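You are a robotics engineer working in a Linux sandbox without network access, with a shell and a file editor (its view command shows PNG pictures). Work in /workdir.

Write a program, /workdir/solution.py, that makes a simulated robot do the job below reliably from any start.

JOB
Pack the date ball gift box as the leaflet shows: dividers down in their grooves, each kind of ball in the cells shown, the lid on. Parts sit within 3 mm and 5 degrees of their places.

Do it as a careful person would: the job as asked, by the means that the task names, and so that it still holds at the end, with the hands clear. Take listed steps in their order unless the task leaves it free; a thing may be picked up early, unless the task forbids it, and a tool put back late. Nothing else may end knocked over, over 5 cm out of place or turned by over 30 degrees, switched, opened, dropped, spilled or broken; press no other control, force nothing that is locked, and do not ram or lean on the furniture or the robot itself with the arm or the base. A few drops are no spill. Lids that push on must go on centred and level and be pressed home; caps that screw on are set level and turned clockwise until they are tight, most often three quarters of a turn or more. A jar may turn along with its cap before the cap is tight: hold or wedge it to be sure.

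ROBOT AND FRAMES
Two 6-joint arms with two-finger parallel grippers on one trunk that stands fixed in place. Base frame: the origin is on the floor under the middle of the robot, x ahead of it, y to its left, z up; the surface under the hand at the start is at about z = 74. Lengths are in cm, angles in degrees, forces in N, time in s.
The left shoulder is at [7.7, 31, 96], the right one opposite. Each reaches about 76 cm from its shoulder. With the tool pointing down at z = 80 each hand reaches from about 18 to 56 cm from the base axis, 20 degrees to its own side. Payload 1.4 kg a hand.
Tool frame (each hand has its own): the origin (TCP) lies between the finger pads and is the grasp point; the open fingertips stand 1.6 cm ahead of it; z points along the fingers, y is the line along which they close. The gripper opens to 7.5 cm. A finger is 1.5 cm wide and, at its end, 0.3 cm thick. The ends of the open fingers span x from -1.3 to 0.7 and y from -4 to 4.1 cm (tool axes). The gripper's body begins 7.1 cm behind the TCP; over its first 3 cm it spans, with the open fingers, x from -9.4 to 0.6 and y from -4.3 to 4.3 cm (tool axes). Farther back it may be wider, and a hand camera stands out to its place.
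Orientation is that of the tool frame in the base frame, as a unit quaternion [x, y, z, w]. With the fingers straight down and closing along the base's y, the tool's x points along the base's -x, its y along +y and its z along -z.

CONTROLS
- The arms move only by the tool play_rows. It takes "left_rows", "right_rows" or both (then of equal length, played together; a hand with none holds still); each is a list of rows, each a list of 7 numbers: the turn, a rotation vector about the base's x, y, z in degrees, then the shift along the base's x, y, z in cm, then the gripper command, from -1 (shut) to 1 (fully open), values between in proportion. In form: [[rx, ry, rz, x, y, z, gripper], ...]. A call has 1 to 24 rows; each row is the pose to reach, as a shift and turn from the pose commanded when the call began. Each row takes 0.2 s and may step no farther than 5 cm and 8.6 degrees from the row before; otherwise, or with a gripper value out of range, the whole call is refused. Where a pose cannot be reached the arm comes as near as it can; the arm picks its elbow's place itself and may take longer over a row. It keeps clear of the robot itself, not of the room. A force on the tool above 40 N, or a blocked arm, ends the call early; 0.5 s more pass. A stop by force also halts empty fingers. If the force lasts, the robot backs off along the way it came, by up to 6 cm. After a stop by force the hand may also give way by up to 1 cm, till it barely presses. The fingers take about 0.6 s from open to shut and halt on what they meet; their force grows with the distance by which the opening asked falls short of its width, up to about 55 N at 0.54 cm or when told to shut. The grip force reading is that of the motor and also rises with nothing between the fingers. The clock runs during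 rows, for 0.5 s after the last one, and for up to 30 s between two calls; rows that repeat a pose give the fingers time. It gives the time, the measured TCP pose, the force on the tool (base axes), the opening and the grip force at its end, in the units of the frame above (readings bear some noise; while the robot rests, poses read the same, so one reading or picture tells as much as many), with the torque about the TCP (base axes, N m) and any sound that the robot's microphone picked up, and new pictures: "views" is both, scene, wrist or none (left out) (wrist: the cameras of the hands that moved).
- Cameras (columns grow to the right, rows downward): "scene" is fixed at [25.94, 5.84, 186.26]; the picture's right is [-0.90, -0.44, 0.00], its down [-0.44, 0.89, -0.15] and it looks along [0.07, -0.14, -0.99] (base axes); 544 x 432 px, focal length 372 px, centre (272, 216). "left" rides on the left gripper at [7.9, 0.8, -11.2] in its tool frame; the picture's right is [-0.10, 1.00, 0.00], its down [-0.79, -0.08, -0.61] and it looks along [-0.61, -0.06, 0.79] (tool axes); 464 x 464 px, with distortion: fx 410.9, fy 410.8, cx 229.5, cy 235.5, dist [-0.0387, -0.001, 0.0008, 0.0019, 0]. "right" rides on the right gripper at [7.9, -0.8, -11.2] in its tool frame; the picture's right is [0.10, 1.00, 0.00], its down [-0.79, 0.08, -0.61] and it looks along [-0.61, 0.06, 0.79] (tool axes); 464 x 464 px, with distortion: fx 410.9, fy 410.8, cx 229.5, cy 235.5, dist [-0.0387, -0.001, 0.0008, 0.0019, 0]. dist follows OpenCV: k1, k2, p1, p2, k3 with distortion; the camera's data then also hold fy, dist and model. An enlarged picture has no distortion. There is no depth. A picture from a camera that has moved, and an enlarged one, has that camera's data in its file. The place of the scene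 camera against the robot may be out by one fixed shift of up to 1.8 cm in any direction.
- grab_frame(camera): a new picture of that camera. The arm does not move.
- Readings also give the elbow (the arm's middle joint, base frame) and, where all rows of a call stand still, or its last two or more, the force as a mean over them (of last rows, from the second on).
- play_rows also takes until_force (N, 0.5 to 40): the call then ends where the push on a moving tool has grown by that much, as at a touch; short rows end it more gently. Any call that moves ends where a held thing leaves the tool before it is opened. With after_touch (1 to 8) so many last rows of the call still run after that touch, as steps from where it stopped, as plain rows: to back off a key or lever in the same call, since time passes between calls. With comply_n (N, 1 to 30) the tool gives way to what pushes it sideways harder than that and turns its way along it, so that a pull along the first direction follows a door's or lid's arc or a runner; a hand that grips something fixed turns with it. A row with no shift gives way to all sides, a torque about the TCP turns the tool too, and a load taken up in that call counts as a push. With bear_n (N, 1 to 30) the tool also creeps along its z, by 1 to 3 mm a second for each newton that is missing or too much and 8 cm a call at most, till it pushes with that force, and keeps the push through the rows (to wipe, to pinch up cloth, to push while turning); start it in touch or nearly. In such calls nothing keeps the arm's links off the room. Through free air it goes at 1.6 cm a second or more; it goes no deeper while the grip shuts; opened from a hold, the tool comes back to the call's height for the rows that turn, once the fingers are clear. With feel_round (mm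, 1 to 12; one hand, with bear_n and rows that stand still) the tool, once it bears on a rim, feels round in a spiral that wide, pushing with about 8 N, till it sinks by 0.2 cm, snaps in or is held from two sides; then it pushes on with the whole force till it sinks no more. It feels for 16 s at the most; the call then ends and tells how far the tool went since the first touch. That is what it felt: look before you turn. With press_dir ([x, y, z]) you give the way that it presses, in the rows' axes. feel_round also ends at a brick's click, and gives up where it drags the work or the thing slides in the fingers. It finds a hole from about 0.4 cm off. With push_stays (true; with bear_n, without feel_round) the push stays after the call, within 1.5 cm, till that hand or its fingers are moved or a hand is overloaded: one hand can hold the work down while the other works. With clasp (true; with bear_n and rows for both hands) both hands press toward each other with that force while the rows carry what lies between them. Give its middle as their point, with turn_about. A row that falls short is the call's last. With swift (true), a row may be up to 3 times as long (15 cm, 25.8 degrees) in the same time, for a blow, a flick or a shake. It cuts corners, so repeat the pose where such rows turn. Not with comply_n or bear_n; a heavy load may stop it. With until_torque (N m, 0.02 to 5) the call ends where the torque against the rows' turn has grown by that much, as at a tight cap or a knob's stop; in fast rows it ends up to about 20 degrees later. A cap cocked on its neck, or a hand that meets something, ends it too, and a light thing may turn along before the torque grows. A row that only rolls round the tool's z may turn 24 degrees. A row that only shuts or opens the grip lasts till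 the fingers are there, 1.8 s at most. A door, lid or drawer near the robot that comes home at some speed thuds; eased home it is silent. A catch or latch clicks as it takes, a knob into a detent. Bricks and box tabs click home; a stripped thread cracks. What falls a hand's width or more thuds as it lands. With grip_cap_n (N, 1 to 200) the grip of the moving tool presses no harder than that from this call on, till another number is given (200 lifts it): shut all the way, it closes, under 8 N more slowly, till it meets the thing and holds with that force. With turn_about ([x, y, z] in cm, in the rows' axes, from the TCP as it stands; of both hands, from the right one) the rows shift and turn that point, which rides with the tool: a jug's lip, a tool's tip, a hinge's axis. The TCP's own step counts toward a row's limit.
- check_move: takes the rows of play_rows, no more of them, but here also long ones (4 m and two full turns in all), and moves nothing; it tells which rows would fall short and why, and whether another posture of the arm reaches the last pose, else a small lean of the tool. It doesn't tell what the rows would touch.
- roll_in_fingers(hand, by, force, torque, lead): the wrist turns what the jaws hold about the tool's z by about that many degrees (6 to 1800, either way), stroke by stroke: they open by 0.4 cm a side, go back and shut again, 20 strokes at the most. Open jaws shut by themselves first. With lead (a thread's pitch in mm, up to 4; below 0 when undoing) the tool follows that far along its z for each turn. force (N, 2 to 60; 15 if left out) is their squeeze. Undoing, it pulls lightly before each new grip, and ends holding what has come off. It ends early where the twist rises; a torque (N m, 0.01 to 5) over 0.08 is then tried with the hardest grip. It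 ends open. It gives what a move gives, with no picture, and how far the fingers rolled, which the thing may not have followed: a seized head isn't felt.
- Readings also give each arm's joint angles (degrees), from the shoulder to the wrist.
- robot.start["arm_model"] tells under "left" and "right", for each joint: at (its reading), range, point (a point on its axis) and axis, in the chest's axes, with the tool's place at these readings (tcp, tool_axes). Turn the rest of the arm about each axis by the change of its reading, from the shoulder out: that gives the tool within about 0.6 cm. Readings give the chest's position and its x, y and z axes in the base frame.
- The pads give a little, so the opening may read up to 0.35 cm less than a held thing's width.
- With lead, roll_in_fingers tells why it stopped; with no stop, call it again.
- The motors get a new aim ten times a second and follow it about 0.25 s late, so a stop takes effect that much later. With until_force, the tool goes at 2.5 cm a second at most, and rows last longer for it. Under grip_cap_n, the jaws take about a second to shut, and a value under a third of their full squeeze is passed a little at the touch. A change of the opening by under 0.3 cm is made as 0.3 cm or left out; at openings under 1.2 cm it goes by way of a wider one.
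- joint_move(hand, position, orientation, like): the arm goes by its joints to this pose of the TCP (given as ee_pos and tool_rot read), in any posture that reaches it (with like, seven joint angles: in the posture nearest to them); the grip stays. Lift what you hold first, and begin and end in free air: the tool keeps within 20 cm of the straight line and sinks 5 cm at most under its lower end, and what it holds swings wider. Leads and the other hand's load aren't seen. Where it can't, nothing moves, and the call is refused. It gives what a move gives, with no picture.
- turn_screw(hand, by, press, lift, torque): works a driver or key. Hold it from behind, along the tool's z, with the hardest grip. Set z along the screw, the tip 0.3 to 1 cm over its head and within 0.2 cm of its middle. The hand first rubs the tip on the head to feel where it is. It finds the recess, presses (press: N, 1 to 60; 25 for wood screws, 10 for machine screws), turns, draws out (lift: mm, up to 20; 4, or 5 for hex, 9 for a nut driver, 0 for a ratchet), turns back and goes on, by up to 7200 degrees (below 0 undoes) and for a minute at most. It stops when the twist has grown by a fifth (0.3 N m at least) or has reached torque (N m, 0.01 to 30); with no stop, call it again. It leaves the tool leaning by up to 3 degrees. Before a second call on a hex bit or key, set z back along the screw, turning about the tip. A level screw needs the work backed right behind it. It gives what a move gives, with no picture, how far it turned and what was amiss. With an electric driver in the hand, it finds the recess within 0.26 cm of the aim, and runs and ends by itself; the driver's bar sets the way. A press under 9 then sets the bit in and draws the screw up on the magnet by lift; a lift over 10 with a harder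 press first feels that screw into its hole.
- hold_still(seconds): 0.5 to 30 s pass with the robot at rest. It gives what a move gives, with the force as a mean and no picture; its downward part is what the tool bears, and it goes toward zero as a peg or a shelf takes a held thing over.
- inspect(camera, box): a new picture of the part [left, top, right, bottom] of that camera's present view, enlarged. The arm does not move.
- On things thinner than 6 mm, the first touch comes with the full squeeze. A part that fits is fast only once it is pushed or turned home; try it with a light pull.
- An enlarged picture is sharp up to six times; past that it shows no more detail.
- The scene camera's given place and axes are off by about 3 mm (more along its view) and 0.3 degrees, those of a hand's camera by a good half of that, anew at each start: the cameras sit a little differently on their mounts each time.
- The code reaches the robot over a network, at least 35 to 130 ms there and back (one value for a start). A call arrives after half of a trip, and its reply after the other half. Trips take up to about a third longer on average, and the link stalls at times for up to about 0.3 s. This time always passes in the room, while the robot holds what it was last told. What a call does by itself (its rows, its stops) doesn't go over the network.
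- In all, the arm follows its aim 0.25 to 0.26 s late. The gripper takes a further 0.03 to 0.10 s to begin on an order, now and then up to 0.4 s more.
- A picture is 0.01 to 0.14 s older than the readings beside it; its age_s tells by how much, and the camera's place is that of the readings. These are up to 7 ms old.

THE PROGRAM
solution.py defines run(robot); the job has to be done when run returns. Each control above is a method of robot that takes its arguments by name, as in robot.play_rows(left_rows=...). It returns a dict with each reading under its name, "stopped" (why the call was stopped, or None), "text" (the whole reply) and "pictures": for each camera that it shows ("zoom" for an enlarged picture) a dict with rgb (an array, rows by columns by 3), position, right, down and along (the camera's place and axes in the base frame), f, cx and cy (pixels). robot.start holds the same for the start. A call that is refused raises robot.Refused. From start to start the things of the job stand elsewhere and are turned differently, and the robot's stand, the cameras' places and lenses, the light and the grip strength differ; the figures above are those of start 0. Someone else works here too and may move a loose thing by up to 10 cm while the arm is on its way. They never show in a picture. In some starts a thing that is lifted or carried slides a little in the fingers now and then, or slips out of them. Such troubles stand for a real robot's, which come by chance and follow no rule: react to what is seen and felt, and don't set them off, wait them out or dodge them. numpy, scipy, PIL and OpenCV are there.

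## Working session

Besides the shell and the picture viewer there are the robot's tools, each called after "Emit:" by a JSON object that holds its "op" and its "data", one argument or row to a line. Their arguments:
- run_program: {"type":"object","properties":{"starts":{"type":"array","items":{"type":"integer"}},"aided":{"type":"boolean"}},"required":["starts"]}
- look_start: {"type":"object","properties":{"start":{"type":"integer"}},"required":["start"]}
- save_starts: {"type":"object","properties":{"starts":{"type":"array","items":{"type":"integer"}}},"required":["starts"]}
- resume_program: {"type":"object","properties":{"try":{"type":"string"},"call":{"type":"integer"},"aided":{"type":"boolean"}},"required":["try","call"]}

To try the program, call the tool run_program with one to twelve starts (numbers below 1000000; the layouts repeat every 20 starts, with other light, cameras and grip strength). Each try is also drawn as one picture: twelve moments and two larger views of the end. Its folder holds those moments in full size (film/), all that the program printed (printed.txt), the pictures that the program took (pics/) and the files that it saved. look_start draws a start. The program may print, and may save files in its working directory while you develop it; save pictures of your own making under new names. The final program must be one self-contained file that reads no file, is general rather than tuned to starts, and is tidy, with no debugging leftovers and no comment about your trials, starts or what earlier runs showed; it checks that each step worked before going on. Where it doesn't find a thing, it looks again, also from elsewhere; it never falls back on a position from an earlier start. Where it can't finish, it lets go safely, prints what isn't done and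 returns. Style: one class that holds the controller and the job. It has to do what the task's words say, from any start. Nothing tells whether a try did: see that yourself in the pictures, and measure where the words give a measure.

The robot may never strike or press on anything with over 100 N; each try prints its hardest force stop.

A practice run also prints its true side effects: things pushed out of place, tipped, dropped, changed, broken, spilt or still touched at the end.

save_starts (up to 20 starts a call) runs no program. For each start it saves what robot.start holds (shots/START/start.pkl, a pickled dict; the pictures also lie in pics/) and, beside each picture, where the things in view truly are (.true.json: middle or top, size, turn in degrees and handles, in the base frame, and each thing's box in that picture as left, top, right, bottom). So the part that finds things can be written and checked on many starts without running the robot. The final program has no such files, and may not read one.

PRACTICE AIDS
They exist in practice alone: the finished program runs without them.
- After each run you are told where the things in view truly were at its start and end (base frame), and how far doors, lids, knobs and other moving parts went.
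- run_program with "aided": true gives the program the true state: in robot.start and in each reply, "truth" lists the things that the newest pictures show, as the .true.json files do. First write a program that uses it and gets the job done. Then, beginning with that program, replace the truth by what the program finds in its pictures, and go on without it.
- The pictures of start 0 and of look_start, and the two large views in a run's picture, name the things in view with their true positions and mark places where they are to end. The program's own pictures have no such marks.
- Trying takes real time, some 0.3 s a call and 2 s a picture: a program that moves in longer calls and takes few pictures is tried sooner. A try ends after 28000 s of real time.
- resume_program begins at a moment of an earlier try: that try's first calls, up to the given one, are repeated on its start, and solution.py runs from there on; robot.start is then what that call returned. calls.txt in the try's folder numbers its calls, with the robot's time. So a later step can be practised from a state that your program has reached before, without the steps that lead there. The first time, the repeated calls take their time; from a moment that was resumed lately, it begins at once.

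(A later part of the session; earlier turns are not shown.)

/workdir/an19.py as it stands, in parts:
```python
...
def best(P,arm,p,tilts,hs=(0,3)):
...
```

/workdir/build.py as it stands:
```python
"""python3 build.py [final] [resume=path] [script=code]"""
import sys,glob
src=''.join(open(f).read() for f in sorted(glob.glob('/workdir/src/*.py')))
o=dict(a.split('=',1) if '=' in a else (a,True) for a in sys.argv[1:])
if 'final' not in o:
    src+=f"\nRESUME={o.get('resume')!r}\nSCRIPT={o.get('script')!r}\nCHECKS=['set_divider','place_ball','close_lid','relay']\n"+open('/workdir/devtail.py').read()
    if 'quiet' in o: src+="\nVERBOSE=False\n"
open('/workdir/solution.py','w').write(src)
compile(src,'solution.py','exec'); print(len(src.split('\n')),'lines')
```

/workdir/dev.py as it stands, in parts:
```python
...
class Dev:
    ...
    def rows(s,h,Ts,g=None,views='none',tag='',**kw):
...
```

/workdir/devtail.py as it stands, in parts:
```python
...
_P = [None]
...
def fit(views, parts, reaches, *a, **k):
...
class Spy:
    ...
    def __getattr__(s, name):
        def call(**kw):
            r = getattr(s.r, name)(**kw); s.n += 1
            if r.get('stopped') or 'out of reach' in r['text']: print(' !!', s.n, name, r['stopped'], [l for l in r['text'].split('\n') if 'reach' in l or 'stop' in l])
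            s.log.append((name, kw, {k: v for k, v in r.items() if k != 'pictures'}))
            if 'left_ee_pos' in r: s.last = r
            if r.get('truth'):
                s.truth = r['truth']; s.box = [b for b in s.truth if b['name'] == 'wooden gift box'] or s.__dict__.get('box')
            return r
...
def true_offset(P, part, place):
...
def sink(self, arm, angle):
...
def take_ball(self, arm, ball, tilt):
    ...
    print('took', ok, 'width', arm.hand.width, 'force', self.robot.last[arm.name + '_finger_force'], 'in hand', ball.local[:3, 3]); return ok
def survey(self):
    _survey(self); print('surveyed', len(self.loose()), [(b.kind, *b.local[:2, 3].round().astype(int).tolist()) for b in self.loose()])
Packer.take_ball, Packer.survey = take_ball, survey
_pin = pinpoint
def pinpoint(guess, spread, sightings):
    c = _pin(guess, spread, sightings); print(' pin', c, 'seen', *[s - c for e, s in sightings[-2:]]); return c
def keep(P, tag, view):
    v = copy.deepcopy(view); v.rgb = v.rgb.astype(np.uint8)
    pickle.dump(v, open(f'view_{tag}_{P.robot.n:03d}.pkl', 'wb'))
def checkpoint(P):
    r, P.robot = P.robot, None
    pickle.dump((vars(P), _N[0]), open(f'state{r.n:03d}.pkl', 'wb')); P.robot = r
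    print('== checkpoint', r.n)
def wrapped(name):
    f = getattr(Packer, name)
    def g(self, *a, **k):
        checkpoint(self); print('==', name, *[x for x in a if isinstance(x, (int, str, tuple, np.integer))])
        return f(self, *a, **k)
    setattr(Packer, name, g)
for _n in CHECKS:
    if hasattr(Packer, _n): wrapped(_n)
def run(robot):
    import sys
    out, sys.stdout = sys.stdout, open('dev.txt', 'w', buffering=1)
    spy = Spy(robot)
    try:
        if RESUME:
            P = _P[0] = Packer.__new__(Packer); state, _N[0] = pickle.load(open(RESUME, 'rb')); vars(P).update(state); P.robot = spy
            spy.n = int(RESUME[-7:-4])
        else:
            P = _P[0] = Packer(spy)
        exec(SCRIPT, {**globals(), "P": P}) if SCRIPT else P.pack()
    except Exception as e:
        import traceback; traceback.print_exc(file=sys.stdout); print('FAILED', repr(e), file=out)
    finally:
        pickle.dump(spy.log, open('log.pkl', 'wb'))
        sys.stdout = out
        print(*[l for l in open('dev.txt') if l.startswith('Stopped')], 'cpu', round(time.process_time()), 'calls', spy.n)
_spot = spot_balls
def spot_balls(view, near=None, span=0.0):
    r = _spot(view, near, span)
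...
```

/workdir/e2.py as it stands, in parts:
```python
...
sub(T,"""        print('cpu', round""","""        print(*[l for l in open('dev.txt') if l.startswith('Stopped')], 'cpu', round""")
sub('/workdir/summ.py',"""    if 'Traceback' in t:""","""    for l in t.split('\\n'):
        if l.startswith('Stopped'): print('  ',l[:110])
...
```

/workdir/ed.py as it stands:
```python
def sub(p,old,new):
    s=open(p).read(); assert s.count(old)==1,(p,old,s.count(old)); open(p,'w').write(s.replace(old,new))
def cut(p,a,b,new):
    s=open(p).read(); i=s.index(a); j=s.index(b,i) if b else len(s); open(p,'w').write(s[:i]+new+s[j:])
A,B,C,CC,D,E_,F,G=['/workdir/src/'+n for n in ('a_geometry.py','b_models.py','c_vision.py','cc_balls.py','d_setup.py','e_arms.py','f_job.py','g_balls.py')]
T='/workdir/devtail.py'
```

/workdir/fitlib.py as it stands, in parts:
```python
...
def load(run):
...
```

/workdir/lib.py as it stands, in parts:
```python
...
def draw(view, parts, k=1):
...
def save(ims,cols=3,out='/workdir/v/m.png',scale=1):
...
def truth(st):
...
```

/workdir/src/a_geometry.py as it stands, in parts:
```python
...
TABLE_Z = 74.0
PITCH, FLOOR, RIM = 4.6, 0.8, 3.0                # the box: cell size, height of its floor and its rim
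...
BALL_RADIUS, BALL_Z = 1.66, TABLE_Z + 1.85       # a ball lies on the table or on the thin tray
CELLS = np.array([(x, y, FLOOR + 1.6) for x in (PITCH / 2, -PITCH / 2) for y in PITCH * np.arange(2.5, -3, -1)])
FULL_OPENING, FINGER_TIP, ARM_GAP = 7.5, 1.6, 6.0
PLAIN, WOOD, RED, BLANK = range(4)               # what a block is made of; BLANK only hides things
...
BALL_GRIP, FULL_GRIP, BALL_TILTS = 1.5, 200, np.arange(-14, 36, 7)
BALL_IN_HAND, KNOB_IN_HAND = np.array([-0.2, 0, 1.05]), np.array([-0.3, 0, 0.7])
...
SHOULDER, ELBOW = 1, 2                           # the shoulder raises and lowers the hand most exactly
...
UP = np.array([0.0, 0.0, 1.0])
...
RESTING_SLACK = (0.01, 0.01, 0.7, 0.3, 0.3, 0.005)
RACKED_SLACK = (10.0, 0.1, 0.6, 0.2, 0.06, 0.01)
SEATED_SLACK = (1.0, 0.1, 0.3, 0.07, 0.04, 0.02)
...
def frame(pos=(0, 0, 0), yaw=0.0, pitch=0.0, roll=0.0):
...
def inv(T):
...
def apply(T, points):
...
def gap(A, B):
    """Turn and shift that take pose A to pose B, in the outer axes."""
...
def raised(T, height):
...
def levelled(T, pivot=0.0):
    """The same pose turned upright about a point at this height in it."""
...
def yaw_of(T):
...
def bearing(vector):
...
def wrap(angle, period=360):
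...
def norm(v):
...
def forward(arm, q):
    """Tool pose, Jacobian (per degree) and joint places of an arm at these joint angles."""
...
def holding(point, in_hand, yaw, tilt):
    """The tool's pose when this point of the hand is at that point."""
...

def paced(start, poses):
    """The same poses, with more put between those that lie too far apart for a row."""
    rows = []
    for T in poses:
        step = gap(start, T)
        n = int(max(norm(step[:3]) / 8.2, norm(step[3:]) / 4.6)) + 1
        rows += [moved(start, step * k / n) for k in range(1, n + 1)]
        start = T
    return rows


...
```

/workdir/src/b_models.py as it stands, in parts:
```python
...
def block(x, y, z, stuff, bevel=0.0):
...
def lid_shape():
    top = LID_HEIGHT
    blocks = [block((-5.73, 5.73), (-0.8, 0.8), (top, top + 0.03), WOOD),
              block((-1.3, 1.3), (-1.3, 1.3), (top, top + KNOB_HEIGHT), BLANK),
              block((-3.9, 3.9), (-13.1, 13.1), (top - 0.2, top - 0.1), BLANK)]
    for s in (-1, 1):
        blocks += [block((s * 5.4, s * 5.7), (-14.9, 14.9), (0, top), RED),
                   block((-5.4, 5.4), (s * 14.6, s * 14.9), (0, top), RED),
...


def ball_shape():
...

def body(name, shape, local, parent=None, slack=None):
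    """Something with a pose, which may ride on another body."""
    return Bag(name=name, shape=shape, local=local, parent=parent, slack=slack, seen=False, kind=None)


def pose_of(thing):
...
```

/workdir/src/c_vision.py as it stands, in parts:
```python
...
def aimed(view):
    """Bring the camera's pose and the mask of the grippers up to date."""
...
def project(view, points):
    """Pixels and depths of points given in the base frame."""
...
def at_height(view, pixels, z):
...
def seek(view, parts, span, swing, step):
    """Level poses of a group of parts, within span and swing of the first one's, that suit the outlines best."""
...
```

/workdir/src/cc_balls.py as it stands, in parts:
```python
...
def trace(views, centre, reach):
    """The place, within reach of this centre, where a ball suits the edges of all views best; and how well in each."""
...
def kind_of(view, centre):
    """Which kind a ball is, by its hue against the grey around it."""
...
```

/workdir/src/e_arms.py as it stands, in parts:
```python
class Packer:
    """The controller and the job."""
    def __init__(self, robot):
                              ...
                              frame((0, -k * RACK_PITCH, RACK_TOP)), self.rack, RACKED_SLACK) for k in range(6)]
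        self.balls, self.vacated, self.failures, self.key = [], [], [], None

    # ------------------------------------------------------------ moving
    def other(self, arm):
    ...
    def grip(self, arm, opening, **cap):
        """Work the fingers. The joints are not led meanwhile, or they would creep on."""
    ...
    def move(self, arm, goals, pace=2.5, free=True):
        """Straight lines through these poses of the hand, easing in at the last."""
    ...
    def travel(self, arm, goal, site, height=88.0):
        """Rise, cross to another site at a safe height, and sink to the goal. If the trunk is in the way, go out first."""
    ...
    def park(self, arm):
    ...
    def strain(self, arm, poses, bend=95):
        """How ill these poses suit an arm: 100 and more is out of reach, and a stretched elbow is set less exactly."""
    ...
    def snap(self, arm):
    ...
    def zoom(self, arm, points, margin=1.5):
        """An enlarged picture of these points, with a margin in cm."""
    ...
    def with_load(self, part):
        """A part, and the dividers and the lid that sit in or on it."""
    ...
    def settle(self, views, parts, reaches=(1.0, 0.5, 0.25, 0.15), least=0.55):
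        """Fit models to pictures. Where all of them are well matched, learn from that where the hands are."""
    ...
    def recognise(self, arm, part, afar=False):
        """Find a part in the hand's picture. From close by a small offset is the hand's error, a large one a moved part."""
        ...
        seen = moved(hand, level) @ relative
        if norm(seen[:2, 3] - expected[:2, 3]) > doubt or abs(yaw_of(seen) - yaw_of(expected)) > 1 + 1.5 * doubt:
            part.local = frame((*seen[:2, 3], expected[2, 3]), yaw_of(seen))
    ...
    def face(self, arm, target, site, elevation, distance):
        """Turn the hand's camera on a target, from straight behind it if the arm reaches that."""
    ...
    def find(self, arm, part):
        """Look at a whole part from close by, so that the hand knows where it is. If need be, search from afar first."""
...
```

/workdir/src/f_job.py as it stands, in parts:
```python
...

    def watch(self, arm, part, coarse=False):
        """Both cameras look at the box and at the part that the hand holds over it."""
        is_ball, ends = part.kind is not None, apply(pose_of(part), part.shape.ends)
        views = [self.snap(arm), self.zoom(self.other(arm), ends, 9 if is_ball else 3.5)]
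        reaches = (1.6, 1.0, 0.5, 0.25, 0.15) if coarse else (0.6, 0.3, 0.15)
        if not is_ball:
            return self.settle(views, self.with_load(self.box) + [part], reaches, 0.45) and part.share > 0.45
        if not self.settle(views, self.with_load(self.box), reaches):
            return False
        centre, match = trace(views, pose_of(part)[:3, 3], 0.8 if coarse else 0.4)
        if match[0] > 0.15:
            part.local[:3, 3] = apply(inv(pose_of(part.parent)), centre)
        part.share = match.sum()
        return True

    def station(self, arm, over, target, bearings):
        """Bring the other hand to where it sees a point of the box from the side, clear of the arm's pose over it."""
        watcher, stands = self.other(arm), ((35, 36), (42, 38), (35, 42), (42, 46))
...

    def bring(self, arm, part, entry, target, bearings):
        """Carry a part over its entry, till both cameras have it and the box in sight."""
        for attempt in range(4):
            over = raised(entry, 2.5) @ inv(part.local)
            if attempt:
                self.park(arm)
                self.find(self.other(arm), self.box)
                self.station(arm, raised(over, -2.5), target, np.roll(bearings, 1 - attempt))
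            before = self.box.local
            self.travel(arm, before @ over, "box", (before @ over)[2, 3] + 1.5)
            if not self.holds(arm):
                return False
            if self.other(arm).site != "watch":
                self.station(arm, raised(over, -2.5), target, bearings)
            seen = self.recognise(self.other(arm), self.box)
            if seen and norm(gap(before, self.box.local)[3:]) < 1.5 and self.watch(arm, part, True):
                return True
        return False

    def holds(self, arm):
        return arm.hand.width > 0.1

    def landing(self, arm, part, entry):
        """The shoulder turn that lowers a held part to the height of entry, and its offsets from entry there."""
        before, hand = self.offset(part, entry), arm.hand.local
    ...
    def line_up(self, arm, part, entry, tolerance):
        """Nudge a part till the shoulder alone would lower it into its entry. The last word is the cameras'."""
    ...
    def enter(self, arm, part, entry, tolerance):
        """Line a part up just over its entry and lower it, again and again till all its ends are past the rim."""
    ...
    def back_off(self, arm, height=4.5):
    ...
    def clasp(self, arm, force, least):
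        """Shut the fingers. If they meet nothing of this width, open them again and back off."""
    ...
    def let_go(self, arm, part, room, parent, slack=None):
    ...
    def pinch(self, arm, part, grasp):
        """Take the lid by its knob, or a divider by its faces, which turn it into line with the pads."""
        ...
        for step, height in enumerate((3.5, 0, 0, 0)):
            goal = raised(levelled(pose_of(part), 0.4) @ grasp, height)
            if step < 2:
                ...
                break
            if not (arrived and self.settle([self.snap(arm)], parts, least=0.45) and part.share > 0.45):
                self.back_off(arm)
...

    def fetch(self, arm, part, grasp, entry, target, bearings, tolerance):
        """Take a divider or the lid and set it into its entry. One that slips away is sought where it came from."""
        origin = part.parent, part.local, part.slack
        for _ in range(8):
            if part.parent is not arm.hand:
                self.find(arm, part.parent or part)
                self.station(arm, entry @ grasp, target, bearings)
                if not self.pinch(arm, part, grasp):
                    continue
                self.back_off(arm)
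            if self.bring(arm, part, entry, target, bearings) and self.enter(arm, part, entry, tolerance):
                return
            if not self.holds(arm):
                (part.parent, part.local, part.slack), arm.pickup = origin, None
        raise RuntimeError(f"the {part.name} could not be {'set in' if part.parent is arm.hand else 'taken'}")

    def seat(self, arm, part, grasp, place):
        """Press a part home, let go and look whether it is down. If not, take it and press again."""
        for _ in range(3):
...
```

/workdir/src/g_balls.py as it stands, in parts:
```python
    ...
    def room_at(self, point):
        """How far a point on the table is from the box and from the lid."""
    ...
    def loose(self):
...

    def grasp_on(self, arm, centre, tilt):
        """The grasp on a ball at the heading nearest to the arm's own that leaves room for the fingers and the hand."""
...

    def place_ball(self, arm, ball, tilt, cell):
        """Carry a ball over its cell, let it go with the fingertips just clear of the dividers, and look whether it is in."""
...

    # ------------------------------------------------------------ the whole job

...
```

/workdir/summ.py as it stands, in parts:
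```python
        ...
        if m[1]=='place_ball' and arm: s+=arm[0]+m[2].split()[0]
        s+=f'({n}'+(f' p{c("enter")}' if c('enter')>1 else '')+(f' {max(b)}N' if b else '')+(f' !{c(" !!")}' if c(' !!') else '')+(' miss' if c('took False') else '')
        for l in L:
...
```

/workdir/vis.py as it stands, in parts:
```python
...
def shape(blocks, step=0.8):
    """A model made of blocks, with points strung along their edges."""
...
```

View /workdir/v/m.png

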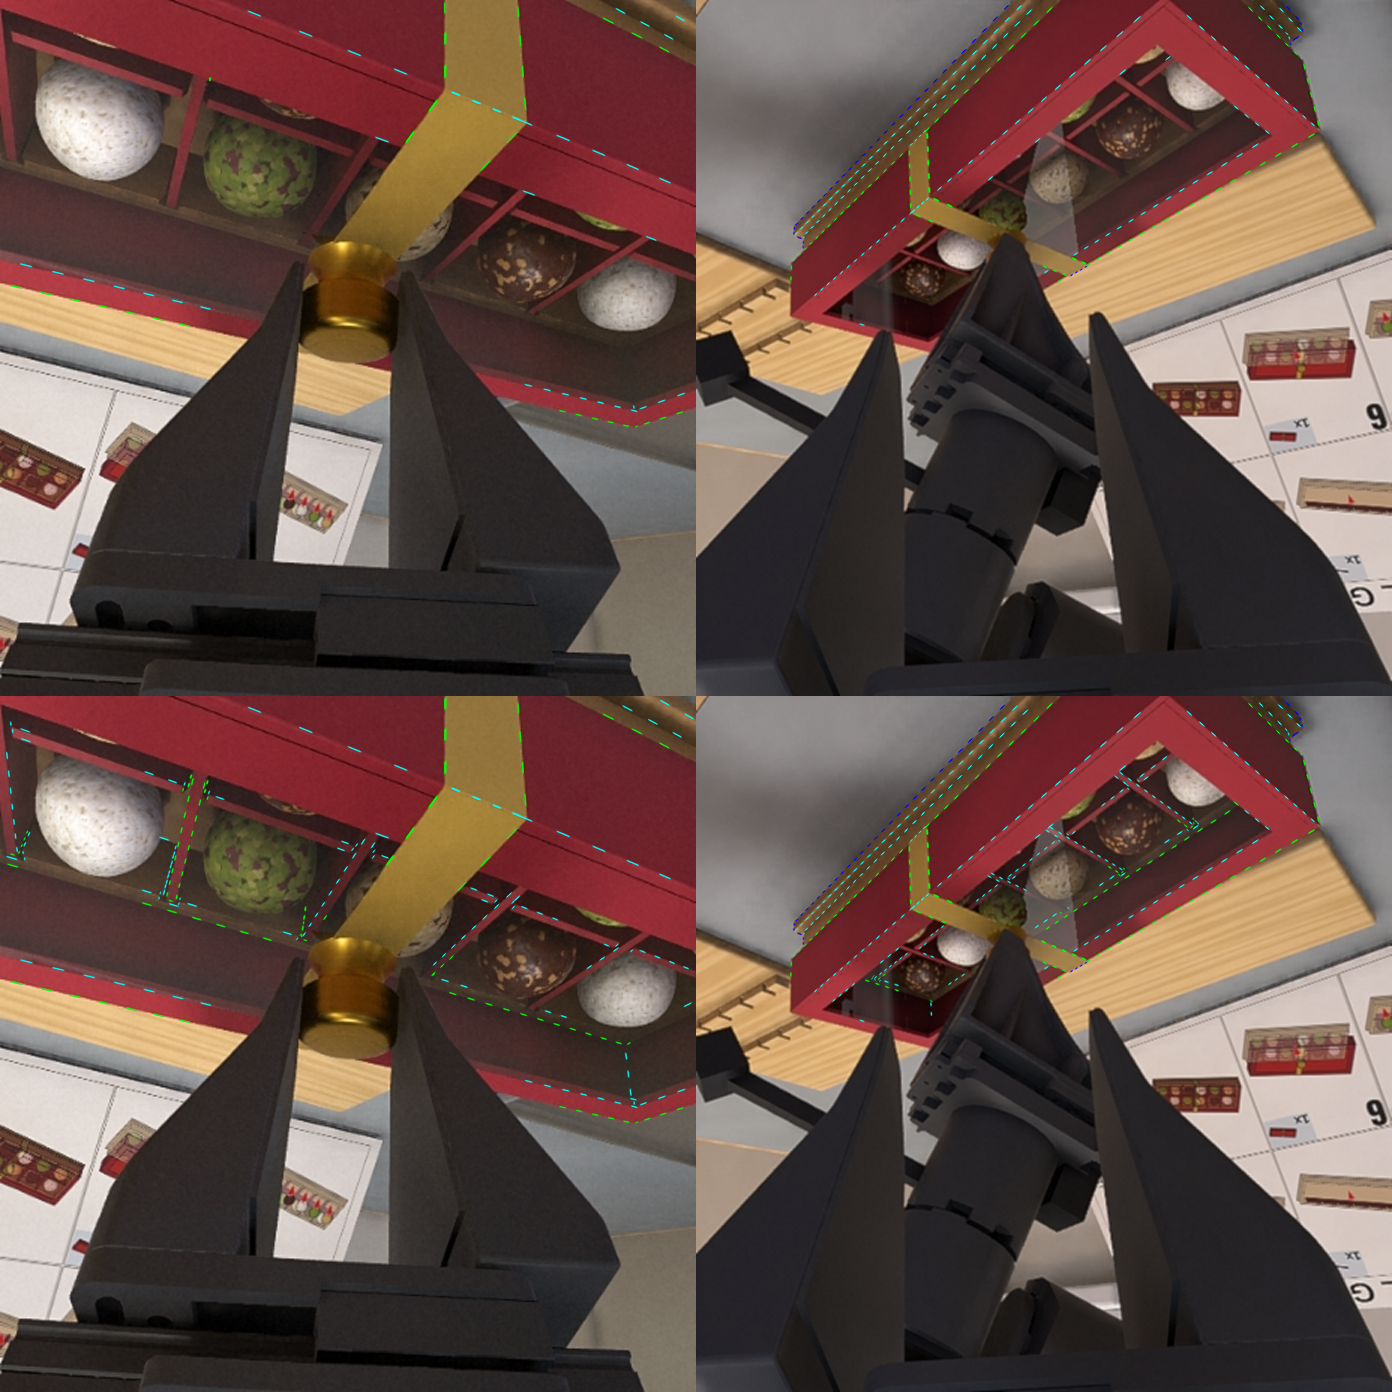

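```bash
cd /workdir && python3 - <<'EOF'
from ed import *
sub(B,''',
              block((-3.9, 3.9), (-13.1, 13.1), (top - 0.2, top - 0.1), BLANK)]''',']')
sub(F,"parts, least=0.45) and part.share > 0.45):","parts, least=0.35) and part.share > 0.35):")
sub(F,"[part], reaches, 0.45) and part.share > 0.45","[part], reaches, 0.4) and part.share > 0.4")
EOF
cat > slides.py <<'EOF'
"""python3 slides.py run.. : jumps of a held part in the hand between two fits; stops"""
from lib import *
for a in sys.argv[1:]:
  for d in sorted(glob.glob(f'/workdir/runs/{int(a):03d}_start*')):
    last=None; out=[]
    for f in sorted(glob.glob(d+'/fit*.pkl'),key=lambda f:int(f.split('fit')[-1][:-4])):
        try: views,parts,*_=pickle.load(open(f,'rb'))
        except Exception: continue
        held=[p for p in views[0].clutter if p.parent is not None and p.parent.name in('left','right')]
        if not held: last=None; continue
        p=held[0]
        if last is not None and last[0]==p.name:
            A_,B_=inv(last[1]),inv(p.local)
            g=gap(A_,B_) if p.kind is None else np.r_[0,0,0,p.local[:3,3]-last[1][:3,3]]
            if norm(g[3:])>0.3 or norm(g[:3])>3.5: out.append(f"{f.split('fit')[-1][:-4]}:{p.name[:3]}{np.round(g,1)}")
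        last=p.name,p.local.copy()
    log=pickle.load(open(d+'/log.pkl','rb'))
    print(d.split('/')[-1],*out[:8],[n+1 for n,l in enumerate(log) if 'left the tool' in str(l[2].get('stopped'))])
EOF
python3 slides.py 24 26 29 31 2>&1 | cut -c1-420; for s in 20 21 22 25; do python3 - <<EOF
import pickle
log=pickle.load(open('/workdir/runs/031_start$s/log.pkl','rb'))
print($s,[(r.get('left_grip_width'),r.get('right_grip_width')) for n,kw,r in log if kw.get('grip_cap_n')==200][-1])
EOF
done
```

```text
024_start11 []
024_start16 322:lid[ 0.1 -0.   0.   0.1 -0.2 -0.2] []
026_start11 166:bal[ 0.   0.   0.  -0.4 -0.   0.5] 175:bal[ 0.   0.   0.  -0.3 -0.   0.5] 183:bal[ 0.   0.   0.  -0.2 -0.   0.2] 191:bal[ 0.   0.   0.  -0.5 -0.   0.6] 234:bal[ 0.   0.   0.  -0.3 -0.1  0.3] 258:bal[ 0.   0.   0.  -0.4 -0.   0.5] []
026_start3 216:bal[ 0.   0.   0.  -0.1  0.2  0.6] 244:bal[ 0.   0.   0.  -0.2  0.2  0.4] 252:bal[ 0.   0.   0.  -0.2  0.2  0.3] 260:bal[ 0.   0.   0.  -0.2  0.1  0.3] 301:bal[ 0.   0.   0.  -0.3  0.1  0.4] 312:bal[ 0.   0.   0.  -0.2  0.2  0.4] []
026_start6 178:bal[ 0.   0.   0.  -0.2  0.1  0.3] 210:bal[ 0.   0.   0.  -0.1  0.1  0.3] 221:bal[ 0.   0.   0.  -0.3  0.1  0.4] []
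026_start9 []
029_start11 []
029_start3 []
029_start6 []
029_start9 []
031_start20 194:bal[ 0.   0.   0.  -0.2  0.2  0.2] 275:bal[ 0.   0.   0.  -0.2 -0.1  0.3] 355:lid[ 0.2 -3.5 -0.2 -0.1 -0.  -0. ] []
031_start21 222:bal[ 0.   0.   0.   0.2 -0.  -0.3] 232:bal[ 0.   0.   0.  -0.1  0.   0.3] 242:bal[ 0.   0.   0.  -0.1  0.   0.3] 287:bal[ 0.   0.   0.  -0.1 -0.   0.3] 311:bal[ 0.   0.   0.  -0.2 -0.   0.6] 332:bal[ 0.   0.   0.  -0.3 -0.   0.5] []
031_start22 238:bal[0.  0.  0.  0.3 0.1 0.2] 259:bal[ 0.   0.   0.  -0.1  0.1  0.3] 269:bal[ 0.   0.   0.  -0.2  0.   0.4] 279:bal[0.  0.  0.  0.  0.  0.4] 299:bal[ 0.   0.   0.  -0.2  0.1  0.3] [599]
031_start25 206:bal[ 0.   0.   0.  -0.3  0.   0.3] 217:bal[ 0.   0.   0.   0.2 -0.  -0.3] 218:bal[ 0.   0.   0.  -0.3  0.   0.3] 228:bal[ 0.   0.   0.  -0.1  0.   0.4] 261:bal[ 0.   0.   0.  -0.2  0.   0.3] 303:bal[ 0.   0.   0.  -0.2  0.1  0.4] []
20 (4.06, 2.26)
21 (3.77, 2.28)
22 (2.3, 1.32)
25 (3.73, 2.31)
```

```bash
cd /workdir && cat > tr2.py <<'EOF'
"""things that changed place while no hand was near"""
import sys,pickle,glob,numpy as np,collections
for a in sys.argv[1:]:
  for d in sorted(glob.glob(f'/workdir/runs/{int(a):03d}_start*')):
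    try: log=pickle.load(open(d+'/log.pkl','rb'))
    except Exception: continue
    st=int(d.split('start')[-1])%20
    from lib import truth
    base=truth(st) if glob.glob(f'/workdir/shots/{st}') else truth(900+st)
    seen={}
    names=collections.Counter()
    for n,(name,kw,r) in enumerate(log[:250]):
        for t in r.get('truth') or []:
            names[t['name']]+=1
            if 'divider' in t['name'] and t['name']!='divider rest': continue
            c=np.array(t['centre']); dd=min([np.linalg.norm(c-b['centre']) for b in base if b['name']==t['name']] or [-1])
            if dd>1.5: seen.setdefault(t['name'],(n+1,round(dd,1)))
    print(d.split('/')[-1],seen)
print(names)
EOF
python3 tr2.py 24 26 29 31; ls shots | tr '\n' ' '
```

```text
024_start11 {}
024_start16 {}
026_start11 {}
026_start3 {}
026_start6 {'sesame ball': (14, np.float64(6.1)), 'pistachio ball': (56, np.float64(17.6))}
026_start9 {}
029_start11 {}
029_start3 {}
029_start6 {'sesame ball': (14, np.float64(6.1)), 'pistachio ball': (49, np.float64(17.6))}
029_start9 {}
031_start20 {'plain date ball': (15, np.float64(6.5)), 'sesame ball': (15, np.float64(6.1))}
031_start21 {'plain date ball': (15, np.float64(6.0)), 'sesame ball': (15, np.float64(16.3))}
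031_start22 {}
031_start25 {}
Counter({'short divider': 1250, 'coconut ball': 750, 'plain date ball': 500, 'sesame ball': 500, 'pistachio ball': 500, 'wooden gift box': 250, 'long divider': 250})
0 1 10 11 12 13 14 15 16 17 18 19 2 3 4 5 6 7 8 9 900 901 902 903 904 905 906 907 908 909 910 911 912 913 914 915 916 917 918 919 
```

```bash
cd /workdir && grep -n "fit3[3-9][0-9]\|fit4" runs/031_start22/dev.txt | awk '{print $2,$3}' | awk '{if($2!=l)printf "%s(%s) ",$1,$2; l=$2}'; cat > t_fall.py <<'EOF'
from lib import *
import re
seen={}
for l in open('runs/031_start22/dev.txt'):
    m=re.match(r' fit(\d+) c(\d+)',l)
    if m and int(m[2])>600: seen.setdefault(int(m[2]),int(m[1]))
ims=[]
for c,n in seen.items():
    row=[]
    for slack,pitches in (((3,8,1,.5,.5,1),(0,)),((3,8,1,.5,.5,1),(0,12,-12))):
        views,parts,reaches,a,k=pickle.load(open(f'runs/031_start22/fit{n:03d}.pkl','rb'))
        view=views[0]; view.rgb=view.rgb.astype(np.float32); lid=parts[0]; lid.shape=lid_shape(); lid.slack=slack
        hand=view.eye.local; best=(0,)
        for p in pitches:
            base=frame((49,0,74.9+abs(p)*0.05),-3,p); lid.local=base; view.eye.local=hand
            for sc,pose in seek(aimed(view),[lid],13,35,1.0):
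                lid.local=pose
                fit([view],[lid],(1.6,1.0,0.5),True); fit([view],[lid],(1.0,1.0,0.5,0.25))
                if view.share>best[0] and view.found>40: best=(view.share,view.found,hand@inv(view.eye.local)@lid.local,draw(view,[lid]))
                view.eye.local=hand
        row.append(f'{best[0]:.2f} {best[1]} {best[2][:3,3]} {gap(np.eye(4),best[2])[:3]}' if best[0] else '-')
    if best[0]: ims.append(best[3])
    print(c,n,' | '.join(row))
save(ims[:8],4,scale=0.7)
EOF
python3 t_fall.py
```

```text
fit330(c601) fit332(c603) fit339(c605) fit351(c607) fit357(c609) fit364(c611) fit376(c613) fit382(c615) 601 320 0.67 60 [44.74  1.2  76.68] [ 1.95 15.47 -6.28] | 0.67 60 [44.74  1.2  76.68] [ 1.95 15.47 -6.28]
603 332 0.74 104 [44.13  0.77 76.75] [ 1.34 16.17 -7.14] | 0.74 104 [44.13  0.77 76.75] [ 1.34 16.17 -7.14]
605 339 0.84 151 [44.19  0.55 77.06] [ 1.26 16.21 -7.08] | 0.84 151 [44.19  0.55 77.05] [ 1.26 16.2  -7.08]
607 351 0.78 101 [44.81  0.81 76.06] [ 2.06 14.97 -6.8 ] | 0.81 101 [44.84  0.79 76.02] [ 2.01 14.9  -6.83]
609 357 0.73 114 [44.59  1.14 75.66] [ 2.8  15.29 -6.21] | 0.74 119 [44.61  1.13 75.64] [ 2.77 15.27 -6.26]
611 364 0.72 121 [44.46  0.61 77.05] [ 1.32 15.99 -7.03] | 0.73 125 [44.47  0.61 77.04] [ 1.32 15.99 -7.03]
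613 376 0.74 124 [45.66 -0.99 76.31] [-1.27 12.46 -7.26] | 0.75 125 [45.67 -0.99 76.31] [-1.28 12.45 -7.27]
615 382 0.76 136 [46.21  0.   75.32] [-0.54 11.68 -6.71] | 0.76 136 [46.21  0.   75.32] [-0.54 11.68 -6.71]
```

View /workdir/v/m.png

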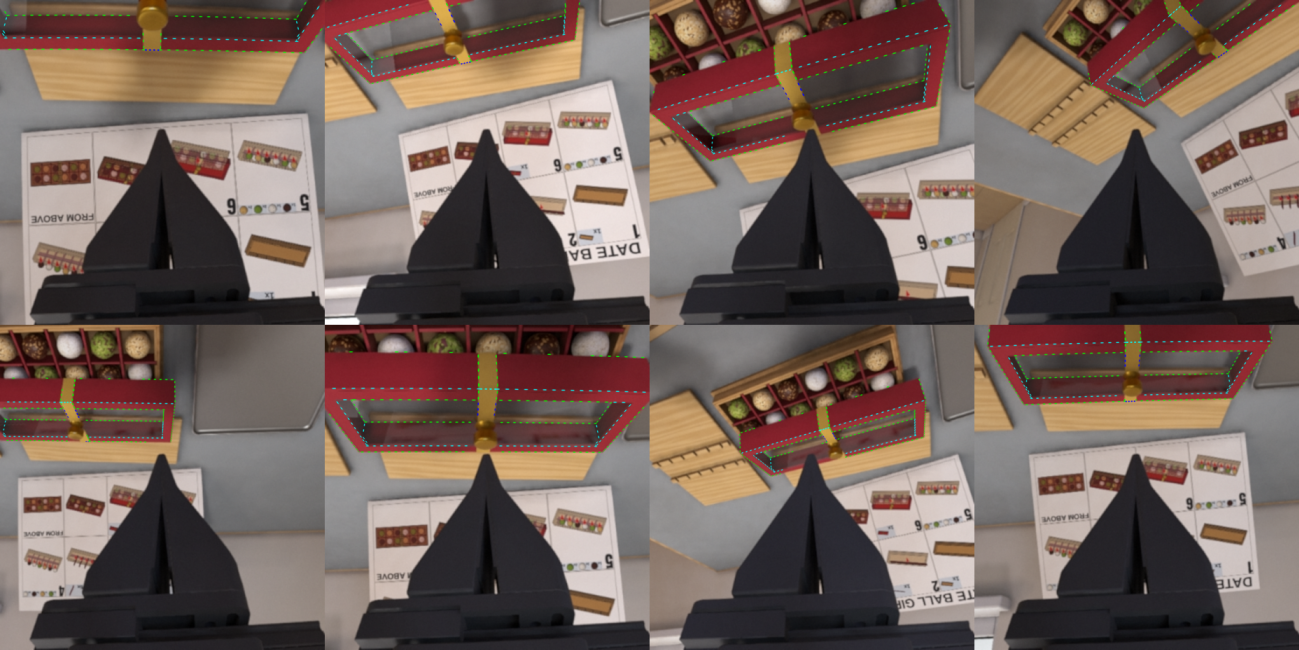

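```bash
cd /workdir && grep -h ^rests runs/031_*/dev.txt | awk '{print $2,substr($3,1,4)}' | sort | tr '\n' ';' ; cat > e3.py <<'EOF'
from ed import *
sub(A,'''RACKED_SLACK =''','''FALLEN_SLACK = (3.0, 8.0, 1.0, 0.5, 0.5, 1.0)
RACKED_SLACK =''')
sub(E_,'''        self.balls, self.vacated, self.failures, self.key = [], [], [], None
''','''        self.balls, self.packed, self.vacated, self.failures, self.key = [], {}, [], [], None
''')
sub(E_,'''        if norm(seen[:2, 3] - expected[:2, 3]) > doubt or''','''        if part.slack == FALLEN_SLACK:
            part.local = hand @ relative
        elif norm(seen[:2, 3] - expected[:2, 3]) > doubt or''')
cut(F,'''    def watch(self''','''    def station''','''    def watch(self, arm, part, coarse=False):
        """Both cameras look at the box and at the part that the hand holds over it."""
        has_edges, ends = len(part.shape.points) > 0, apply(pose_of(part), part.shape.ends)
        views = [self.snap(arm), self.zoom(self.other(arm), ends, 3.5 if has_edges else 9)]
        reaches = (1.6, 1.0, 0.5, 0.25, 0.15) if coarse else (0.6, 0.3, 0.15)
        if has_edges:
            return self.settle(views, self.with_load(self.box) + [part], reaches, 0.4) and part.share > 0.4
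        if not self.settle(views, self.with_load(self.box), reaches):
            return False
        if part.kind is not None:
            centre, match = trace(views, ends[0], 0.8 if coarse else 0.4)
            part.share = match.sum()
            if match[0] > 0.15:
                part.local[:3, 3] = apply(inv(pose_of(part.parent)), centre)
        return True

''')
cut(F,'''    def bring(self''','''    def holds''','''    def bring(self, arm, part, entry, target, bearings):
        """Carry a part over its entry, till both cameras have it and the box in sight."""
        watcher = self.other(arm)
        for attempt in range(4):
            over, order = entry @ inv(part.local), np.roll(bearings, -attempt)
            if attempt:
                self.park(arm)
                self.find(watcher, self.box)
            if watcher.site == "watch":
                self.station(arm, over, target, order)
            elif watcher.site != "park":
                self.park(watcher)
            before = self.box.local
            self.travel(arm, raised(before @ over, 2.5), "box", (before @ over)[2, 3] + 4)
            if watcher.site != "watch":
                self.station(arm, over, target, order)
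            if not self.holds(arm):
                return False
            seen = self.recognise(watcher, self.box)
            if seen and norm(gap(before, self.box.local)[3:]) < 1.5 and self.watch(arm, part, True):
                return True
        return False

''')
sub(F,'''            goal = raised(levelled(pose_of(part), 0.4) @ grasp, height)''','''            goal = raised((pose_of(part) if part is self.lid else levelled(pose_of(part), 0.4)) @ grasp, height)''')
cut(F,'''    def fetch(self''','''    def seat''','''    def fetch(self, arm, part, grasp, entry, target, bearings, tolerance):
        """Take a divider or the lid and set it into its entry. One that slips away is sought and taken again."""
        origin = part.parent, part.local, part.slack
        for _ in range(8):
            if part.parent is not arm.hand:
                self.find(arm, part.parent or part)
                if not self.pinch(arm, part, grasp):
                    continue
                self.back_off(arm)
            if self.bring(arm, part, entry, target, bearings) and self.enter(arm, part, entry, tolerance):
                return
            if not self.holds(arm):
                if part is self.lid:
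                    origin = None, frame((pose_of(part) + origin[1])[:3, 3] * (0.5, 0.5, 0) + (TABLE_Z + 1.5) * UP), FALLEN_SLACK
                (part.parent, part.local, part.slack), arm.pickup = origin, None
        raise RuntimeError(f"the {part.name} could not be {'set in' if part.parent is arm.hand else 'taken'}")

''')
cut(G,'''    def survey(self''','''    def grasp_on''','''    def survey(self):
        """Map the balls that lie about, looking to the left of the box and then all round till none is missing."""
        self.balls = list(self.packed.values())
        self.park(self.right)
        self.find(self.left, self.box)
        for spot in ((-4, 33), (8, 33), (-10, 33), (0, 45), (0, 20), (-12, 12), (-12, -8), (10, 12), (10, -8), (0, -22)):
            self.face(self.left, np.r_[self.box.local[:2, 3] + spot, BALL_Z], "box", 60, 40)
            view = self.snap(self.left)
            for seen in spot_balls(view):
                centre = at_height(view, project(view, seen)[0], BALL_Z)[0]
                if self.room_at(centre) > 0 and all(norm(centre - b.local[:3, 3]) > 2.8 for b in self.loose()):
                    self.balls.append(body("ball", ball_shape(), frame(centre), kind=kind_of(view, seen)))
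            if len(self.balls) >= len(CELLS):
                return
        self.rescue()

    def rescue(self):
        """A missing ball may have fallen into a cell. If that is not one for its kind, it is lifted out."""
        self.find(self.left, self.box)
        view, kinds = self.snap(self.left), [ball.kind for ball in self.balls]
        traces = {cell: trace([view], apply(self.box.local, CELLS[cell]), 0.7) for cell in range(12) if cell not in self.packed}
        cell = max(traces, key=lambda cell: traces[cell][1][0])
        ball = body("ball", ball_shape(), frame(apply(inv(self.box.local), traces[cell][0])), self.box,
                    kind=max(self.key, key=lambda kind: self.key.count(kind) - kinds.count(kind)))
        for _ in range(4):
            if not (arm := self.gather(ball, cell, (-45, 45))):
                return
            if ball.kind == self.key[cell]:
                self.let_go(arm, ball, 0.5, self.box)
                return self.tend(arm, ball, cell)
            self.grip(arm, 3.75)
            self.sink(arm, -0.6 / forward(arm, arm.q)[1][5, SHOULDER])
            self.grip(arm, 0, grip_cap_n=BALL_GRIP)
            ball.local = frame(CELLS[cell])
            self.back_off(arm, 6)
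            if self.holds(arm):
                ball.parent, ball.local = arm.hand, frame((0, 0, FINGER_TIP))
                self.lay_down(arm, ball, self.free_spot(arm))
                return self.survey()
            self.watch(arm, ball, True)

''')
sub(B,'''def body(name, shape, local, parent=None, slack=None):''','''def body(name, shape, local, parent=None, slack=None, kind=None):''')
sub(B,"seen=False, kind=None)","kind=kind, seen=False)")
cut(G,'''    def place_ball(self''','''    # ------------------------------------------------------------ the whole job''','''    def lower_into(self, arm, part, entry, tolerance):
        """Bring a held ball, or the bare fingertips, down to this pose over a cell."""
        for _ in range(3):
            if self.bring(arm, part, entry, entry[:3, 3], arm.side * np.array([70, 55, 40])):
                if self.line_up(arm, part, entry, tolerance):
                    self.sink(arm, self.landing(arm, part, entry)[0])
                    return self.holds(arm)
            if not self.holds(arm):
                return False
        raise RuntimeError("the hand could not be brought over a cell")

    def place_ball(self, arm, ball, tilt, cell):
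        """Carry a ball over its cell and let it go with the fingertips just clear of the dividers."""
        if arm is self.right or self.right.site != "watch":
            self.park(self.other(arm))
        if not self.take_ball(arm, ball, tilt):
            return False
        heading = bearing(apply(self.box.local, CELLS[cell]) - arm.base) - yaw_of(self.box.local)
        lowest = apply(holding((0, 0, 0), BALL_IN_HAND, 0, tilt), lowest_tip(tilt))[2]
        if not self.lower_into(arm, ball, frame((*CELLS[cell, :2], RIM + 0.3 - lowest), heading), (0.1, 0.1, 1)):
            return False
        self.let_go(arm, ball, 0.55, self.box)
        return self.tend(arm, ball, cell)

    def tend(self, arm, ball, cell):
        """Look whether a ball lies in its cell. If it has rolled aside, ease it back to the middle."""
        for tries_left in range(5, -1, -1):
            ball.local = frame(CELLS[cell])
            if not (self.watch(arm, ball, True) and ball.share > 0.45):
                return False
            print("rests", ball.share, ball.local[:3, 3] - CELLS[cell], *true_offset(self, ball, frame(CELLS[cell])))  #DEV
            if not tries_left or norm((ball.local[:3, 3] - CELLS[cell])[:2]) < 0.27:
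                break
            if not (arm := self.gather(ball, cell, range(-90, 90, 15))):
                return False
            self.let_go(arm, ball, 0.5, self.box)
        self.packed[cell] = ball
        self.balls = self.loose() + list(self.packed.values())
        return True

    def gather(self, ball, cell, headings):
        """Close the fingertips round the middle of a cell, along the way that its ball lies off. Gives the arm that has it."""
        off, options = (ball.local[:3, 3] - CELLS[cell])[:2], []
        for arm, heading, tilt in product(self.arms, headings, BALL_TILTS):
            entry, hold = frame((*CELLS[cell, :2], RIM + 0.2), heading), holding((0, 0, 0), lowest_tip(tilt), 0, tilt)
            cost = self.strain(arm, [raised(self.box.local @ entry @ hold, height) for height in (0, 3)], 85)
            askew = wrap(heading + yaw_of(self.box.local) - bearing(self.box.local[:3, 3] - arm.base))
            options.append((cost + 0.4 * abs(tilt) + 0.2 * abs(askew) + 100 * abs(off @ entry[:2, 0]), arm, entry, hold))
        _, arm, entry, hold = min(options, key=lambda option: option[0])
        self.grip(arm, 2 * (abs(off @ entry[:2, 1]) + BALL_RADIUS + 0.15))
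        self.lower_into(arm, body("fingertips", ball_shape(), inv(hold), arm.hand), entry, (0.1, 0.1, 1))
        return arm if self.clasp(arm, BALL_GRIP, 1.5) else None

    def free_spot(self, arm):
        """Of the spots where balls have lain, the one that suits this arm best."""
        def crowding(spot):
            return sum(max(0, 4.5 - norm(ball.local[:3, 3] - spot)) for ball in self.loose())
        return min(self.vacated, key=lambda spot: self.costs(arm, spot, True).min() + 100 * crowding(spot))

    def lay_down(self, arm, ball, spot):
        tilt = BALL_TILTS[self.costs(arm, spot, True).argmin()]
        goal = self.grasp_on(arm, spot + 0.15 * UP, tilt) @ frame(BALL_IN_HAND - ball.local[:3, 3])
        self.park(self.other(arm))
        self.travel(arm, raised(goal, 1.5), "box", goal[2, 3] + 7)
        self.move(arm, [goal], free=False)
        held = self.holds(arm)
        self.let_go(arm, ball, 0.8, None)
        return held

    def relay(self, kind):
        """The left hand lays a ball of this kind where the right hand reaches it."""
        spot, balls = self.free_spot(self.right), [ball for ball in self.loose() if ball.kind == kind]
        costs = np.array([self.costs(self.left, ball.local[:3, 3], True) for ball in balls]) + self.costs(self.left, spot, True)
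        ball, tilt = balls[costs.min(1).argmin()], BALL_TILTS[costs.min(0).argmin()]
        self.park(self.right)
        return self.take_ball(self.left, ball, tilt) and self.lay_down(self.left, ball, spot)

    def fill_row(self, row):
        """Fill these cells, each time with the ball, the hand and the tilt that suit best."""
        for _ in range(18):
            cells, options = [cell for cell in row if cell not in self.packed], []
            if not cells:
                return
            for arm in self.arms:
                there = {cell: self.costs(arm, apply(self.box.local, CELLS[cell] + UP), False) for cell in cells}
                for ball in self.loose():
                    if fitting := [cell for cell in cells if self.key[cell] == ball.kind]:
                        here = self.costs(arm, ball.local[:3, 3], True)
                        options += [(cost, arm, ball, tilt, cell) for cell in fitting
                                    for cost, tilt in zip(np.maximum(here, there[cell]), BALL_TILTS)]
            if options:
                cost, arm, ball, tilt, cell = min(options, key=lambda o: o[0] + 0.3 * norm(o[2].local[:3, 3] - self.right.base))
                if self.relay(ball.kind) if cost > 45 and self.vacated else self.place_ball(arm, ball, tilt, cell):
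                    continue
            self.survey()
        raise RuntimeError("not all balls could be found and taken")

''')
sub(A,'''def paced(start''','''def lowest_tip(tilt):
    """The point of the fingertips' edge that is lowest at this tilt, in the tool frame."""
    return np.array([np.clip(tilt / 20 - 0.15, -0.8, 0.5), 0, FINGER_TIP])


def paced(start''')
sub(T,'''            r = getattr(s.r, name)(**kw); s.n += 1''','''            if name == 'play_rows' and s.__dict__.get('drop') is not None:
                key = [k for k in kw if k.endswith('_rows')][0]; rows = kw[key] = [list(r) for r in kw[key]]
                far = np.array([norm(np.array(r[3:5])) for r in rows])
                if far[-1] > 5 and rows[0][6] == -1:
                    k = int(np.argmax(far >= s.drop * far[-1])); s.drop = None; print('DROP at row', k, 'of', len(rows))
                    for r in rows[max(k - 1, 0):k + 1]: r[6] = 0.6
            r = getattr(s.r, name)(**kw); s.n += 1''')
sub(T,'''_pin = pinpoint''','''_gather, _rescue = Packer.gather, Packer.rescue
def gather(self, ball, cell, headings):
    print('gather', cell, ball.local[:3, 3] - CELLS[cell]); arm = _gather(self, ball, cell, headings)
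    if arm: print('gathered', arm.name, arm.hand.width, np.array(self.robot.last[arm.name + '_ft_force']), 'tips', apply(inv(self.box.local) @ arm.hand.local, [(0.5, 0, 1.6), (-0.8, 0, 1.6)]).ravel() - np.tile(CELLS[cell], 2))
    return arm
def rescue(self):
    checkpoint(self); print('== rescue'); return _rescue(self)
Packer.gather, Packer.rescue = gather, rescue
_pin = pinpoint''')
sub(T,'''            P = _P[0] = Packer.__new__(Packer); state''','''            P = _P[0] = Packer.__new__(Packer); P.packed = {}; state''')
sub('/workdir/summ.py',"""+(' miss' if c('took False') else '')""","""+(' miss' if c('took False') else '')+(' DROP' if c('DROP') else '')+(' wf' if c('watch failed') else '')""")
EOF
python3 e3.py && python3 build.py resume=/workdir/runs/031_start22/state588.pkl script="P.lid.shape=lid_shape()
P.close_lid()
P.withdraw()"
```

```text
True 0.72;True 0.73;True 0.76;True 0.77;True 0.77;True 0.77;True 0.77;True 0.78;True 0.80;True 0.81;True 0.82;True 0.82;True 0.84;True 0.84;True 0.85;True 0.87;True 0.88;True 0.90;True 0.93;True 0.94;True 0.96;True 0.97;True 0.97;True 0.98;True 0.98;True 0.99;True 1.00;True 1.00;True 1.02;True 1.02;True 1.03;True 1.04;True 1.06;True 1.06;True 1.07;True 1.08;True 1.10;True 1.10;True 1.10;True 1.12;True 1.15;True 1.16;True 1.16;True 1.21;True 1.22;True 1.22;True 1.25;True 1.26;1612 lines
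```

Emit:
{"op": "resume_program", "data": {
  "try": "031_start22",
  "call": 588,
  "aided": true
}}

```text
start 22: the program ran to its end; ended at 983 s after 68 calls; force stops 0; side effects: none; picture: runs/032_start22/film.png
truly, at the start (base frame, cm): wooden gift box middle [38.0, 0.7, 75.5], turned -94.0 degrees; long divider middle [43.4, -20.3, 76.3], turned -5.0 degrees; short divider middle [43.2, -23.4, 76.3], turned -5.0 degrees; short divider middle [42.9, -26.4, 76.3], turned -5.0 degrees; short divider middle [42.6, -29.5, 76.3], turned -5.0 degrees; short divider middle [42.4, -32.6, 76.3], turned -5.0 degrees; short divider middle [42.1, -35.7, 76.3], turned -5.0 degrees; coconut ball middle [50.5, 31.6, 76.0], turned 30.0 degrees; plain date ball middle [44.1, 44.8, 75.6], turned -95.0 degrees; sesame ball middle [35.6, 44.9, 75.6], turned 163.0 degrees; pistachio ball middle [36.9, 38.8, 76.0], turned -106.0 degrees; coconut ball middle [48.4, 37.2, 76.0], turned 90.0 degrees; plain date ball middle [28.7, 38.2, 76.0], turned 142.0 degrees; sesame ball middle [30.6, 30.4, 76.0], turned 110.0 degrees; pistachio ball middle [37.3, 30.7, 76.0], turned -67.0 degrees; coconut ball middle [43.3, 24.4, 76.0], turned -8.0 degrees
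truly, at the end (base frame, cm): wooden gift box middle [37.1, 0.0, 75.5], turned -93.0 degrees; long divider middle [37.1, 0.0, 75.9], turned 87.0 degrees; short divider middle [36.7, -9.1, 75.9], turned -3.0 degrees; short divider middle [36.9, -4.5, 75.9], turned -3.0 degrees; short divider middle [37.1, 0.0, 75.9], turned -2.0 degrees; short divider middle [37.3, 4.7, 75.9], turned -3.0 degrees; short divider middle [37.5, 9.2, 75.9], turned -2.0 degrees; coconut ball middle [39.2, -7.0, 76.4], turned -15.0 degrees; plain date ball middle [34.6, -2.1, 76.4], turned -163.0 degrees; sesame ball middle [34.5, -6.6, 76.4], turned 86.0 degrees; pistachio ball middle [34.3, -11.2, 76.4], turned -176.0 degrees; coconut ball middle [34.8, 2.6, 76.4], turned 41.0 degrees; plain date ball middle [39.8, 6.9, 76.4], turned 60.0 degrees; sesame ball middle [35.4, 11.7, 76.4], turned 79.0 degrees; pistachio ball middle [35.1, 7.1, 76.4], turned -104.0 degrees; coconut ball middle [40.0, 11.5, 76.4], turned -27.0 degrees
cpu 5 calls 656
```

```bash
cd /workdir; grep -vE '^  [lr] c|^align' runs/032_start22/dev.txt | cut -c1-150 | awk '!/^ fit/ || ++k%4==0' | head -50
```

```text
== checkpoint 588
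== close_lid
 fit314 c591 0.0s lid:88/0.40 l=0.40[-0.15  0.09  0.01  0.09  0.6   0.05]
 fit318 c593 0.0s lid:65/0.69 l=0.69[ 0.51 -0.43  0.14 -0.05 -0.08  0.4 ]
 !! 601 play_rows stopped in row 7 (left hand): the held thing left the tool; the commanded pose is now the measured one ['stopped in row 7 (left hand
 fit322 c604 0.0s lid:72/0.40 l=0.40[ 0.42 -0.17  0.9   0.06 -0.04 -0.07]
 fit326 c604 0.0s lid:25/0.15 l=0.15[-0.09 -0.12  0.21  0.05  0.   -0.04]
 fit330 c611 0.0s lid:57/0.73 l=0.73[ 0.03 -0.05  0.1   0.04  0.03 -0.02]
 fit334 c615 0.1s box:106/0.76 sho:2/1.00 r=0.75[-0.11  0.35 -0.01  0.09  0.02  0.1 ]
 fit338 c617 0.2s box:202/0.82 lid:147/0.73 l=0.69[-0.28 -0.08  0.1   0.39 -0.01  0.48] r=0.80[ 0.03 -0.11  0.   -0.08  0.01 -0.04]
 fit342 c638 0.1s box:71/0.55 lid:137/0.85 l=0.58[-0.11  0.15 -0.08  0.03 -0.02  0.02] r=0.72[ 0.    0.13  0.06  0.03 -0.01  0.03]
enter [-0.08  0.09 -0.37 -0.13  0.08  0.06 -0.08  0.11 -0.72 -0.14  0.11 -0.28] True
enter [-0.08  0.08 -0.68 -0.13  0.07 -0.22 -0.09  0.1  -1.07 -0.14  0.1  -0.61] True
press [-0.08  0.08  1.52 -0.13  0.07  1.98 -0.09  0.1   1.13 -0.14  0.1   1.59]
bear 2 [ 5.6 -4.9 -3.2] [ 0.08  0.07 -0.1  -0.05 -0.03 -0.35]
bear 2 [ 0.7 -1.5  1.1] [-0.22 -0.21  0.03 -0.02  0.07 -0.32]
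press [-0.13  0.09  0.17 -0.09  0.08 -0.   -0.14  0.07  0.39 -0.09  0.07  0.22]
bear 2 [-2.   2.9  3.6] [-0.06 -0.01  0.01 -0.04 -0.02  0.24]
press [-0.1   0.09 -0.01 -0.1   0.09 -0.03 -0.1   0.09  0.09 -0.1   0.09  0.08]
bear 0 [ 0.9 -0.5  0.4] [-0.13 -0.02  0.06 -0.04 -0.01  0.03]
 fit346 c653 0.1s box:31/0.52 lid:128/0.78 l=0.49[ 0.07  0.24  0.22 -0.05 -0.1  -0.13] r=0.74[-0.01  0.14 -0.03  0.05  0.04 -0.01]
seat [-0.1   0.09 -0.02 -0.09  0.09 -0.07 -0.1   0.09  0.03 -0.09  0.09 -0.02]
```

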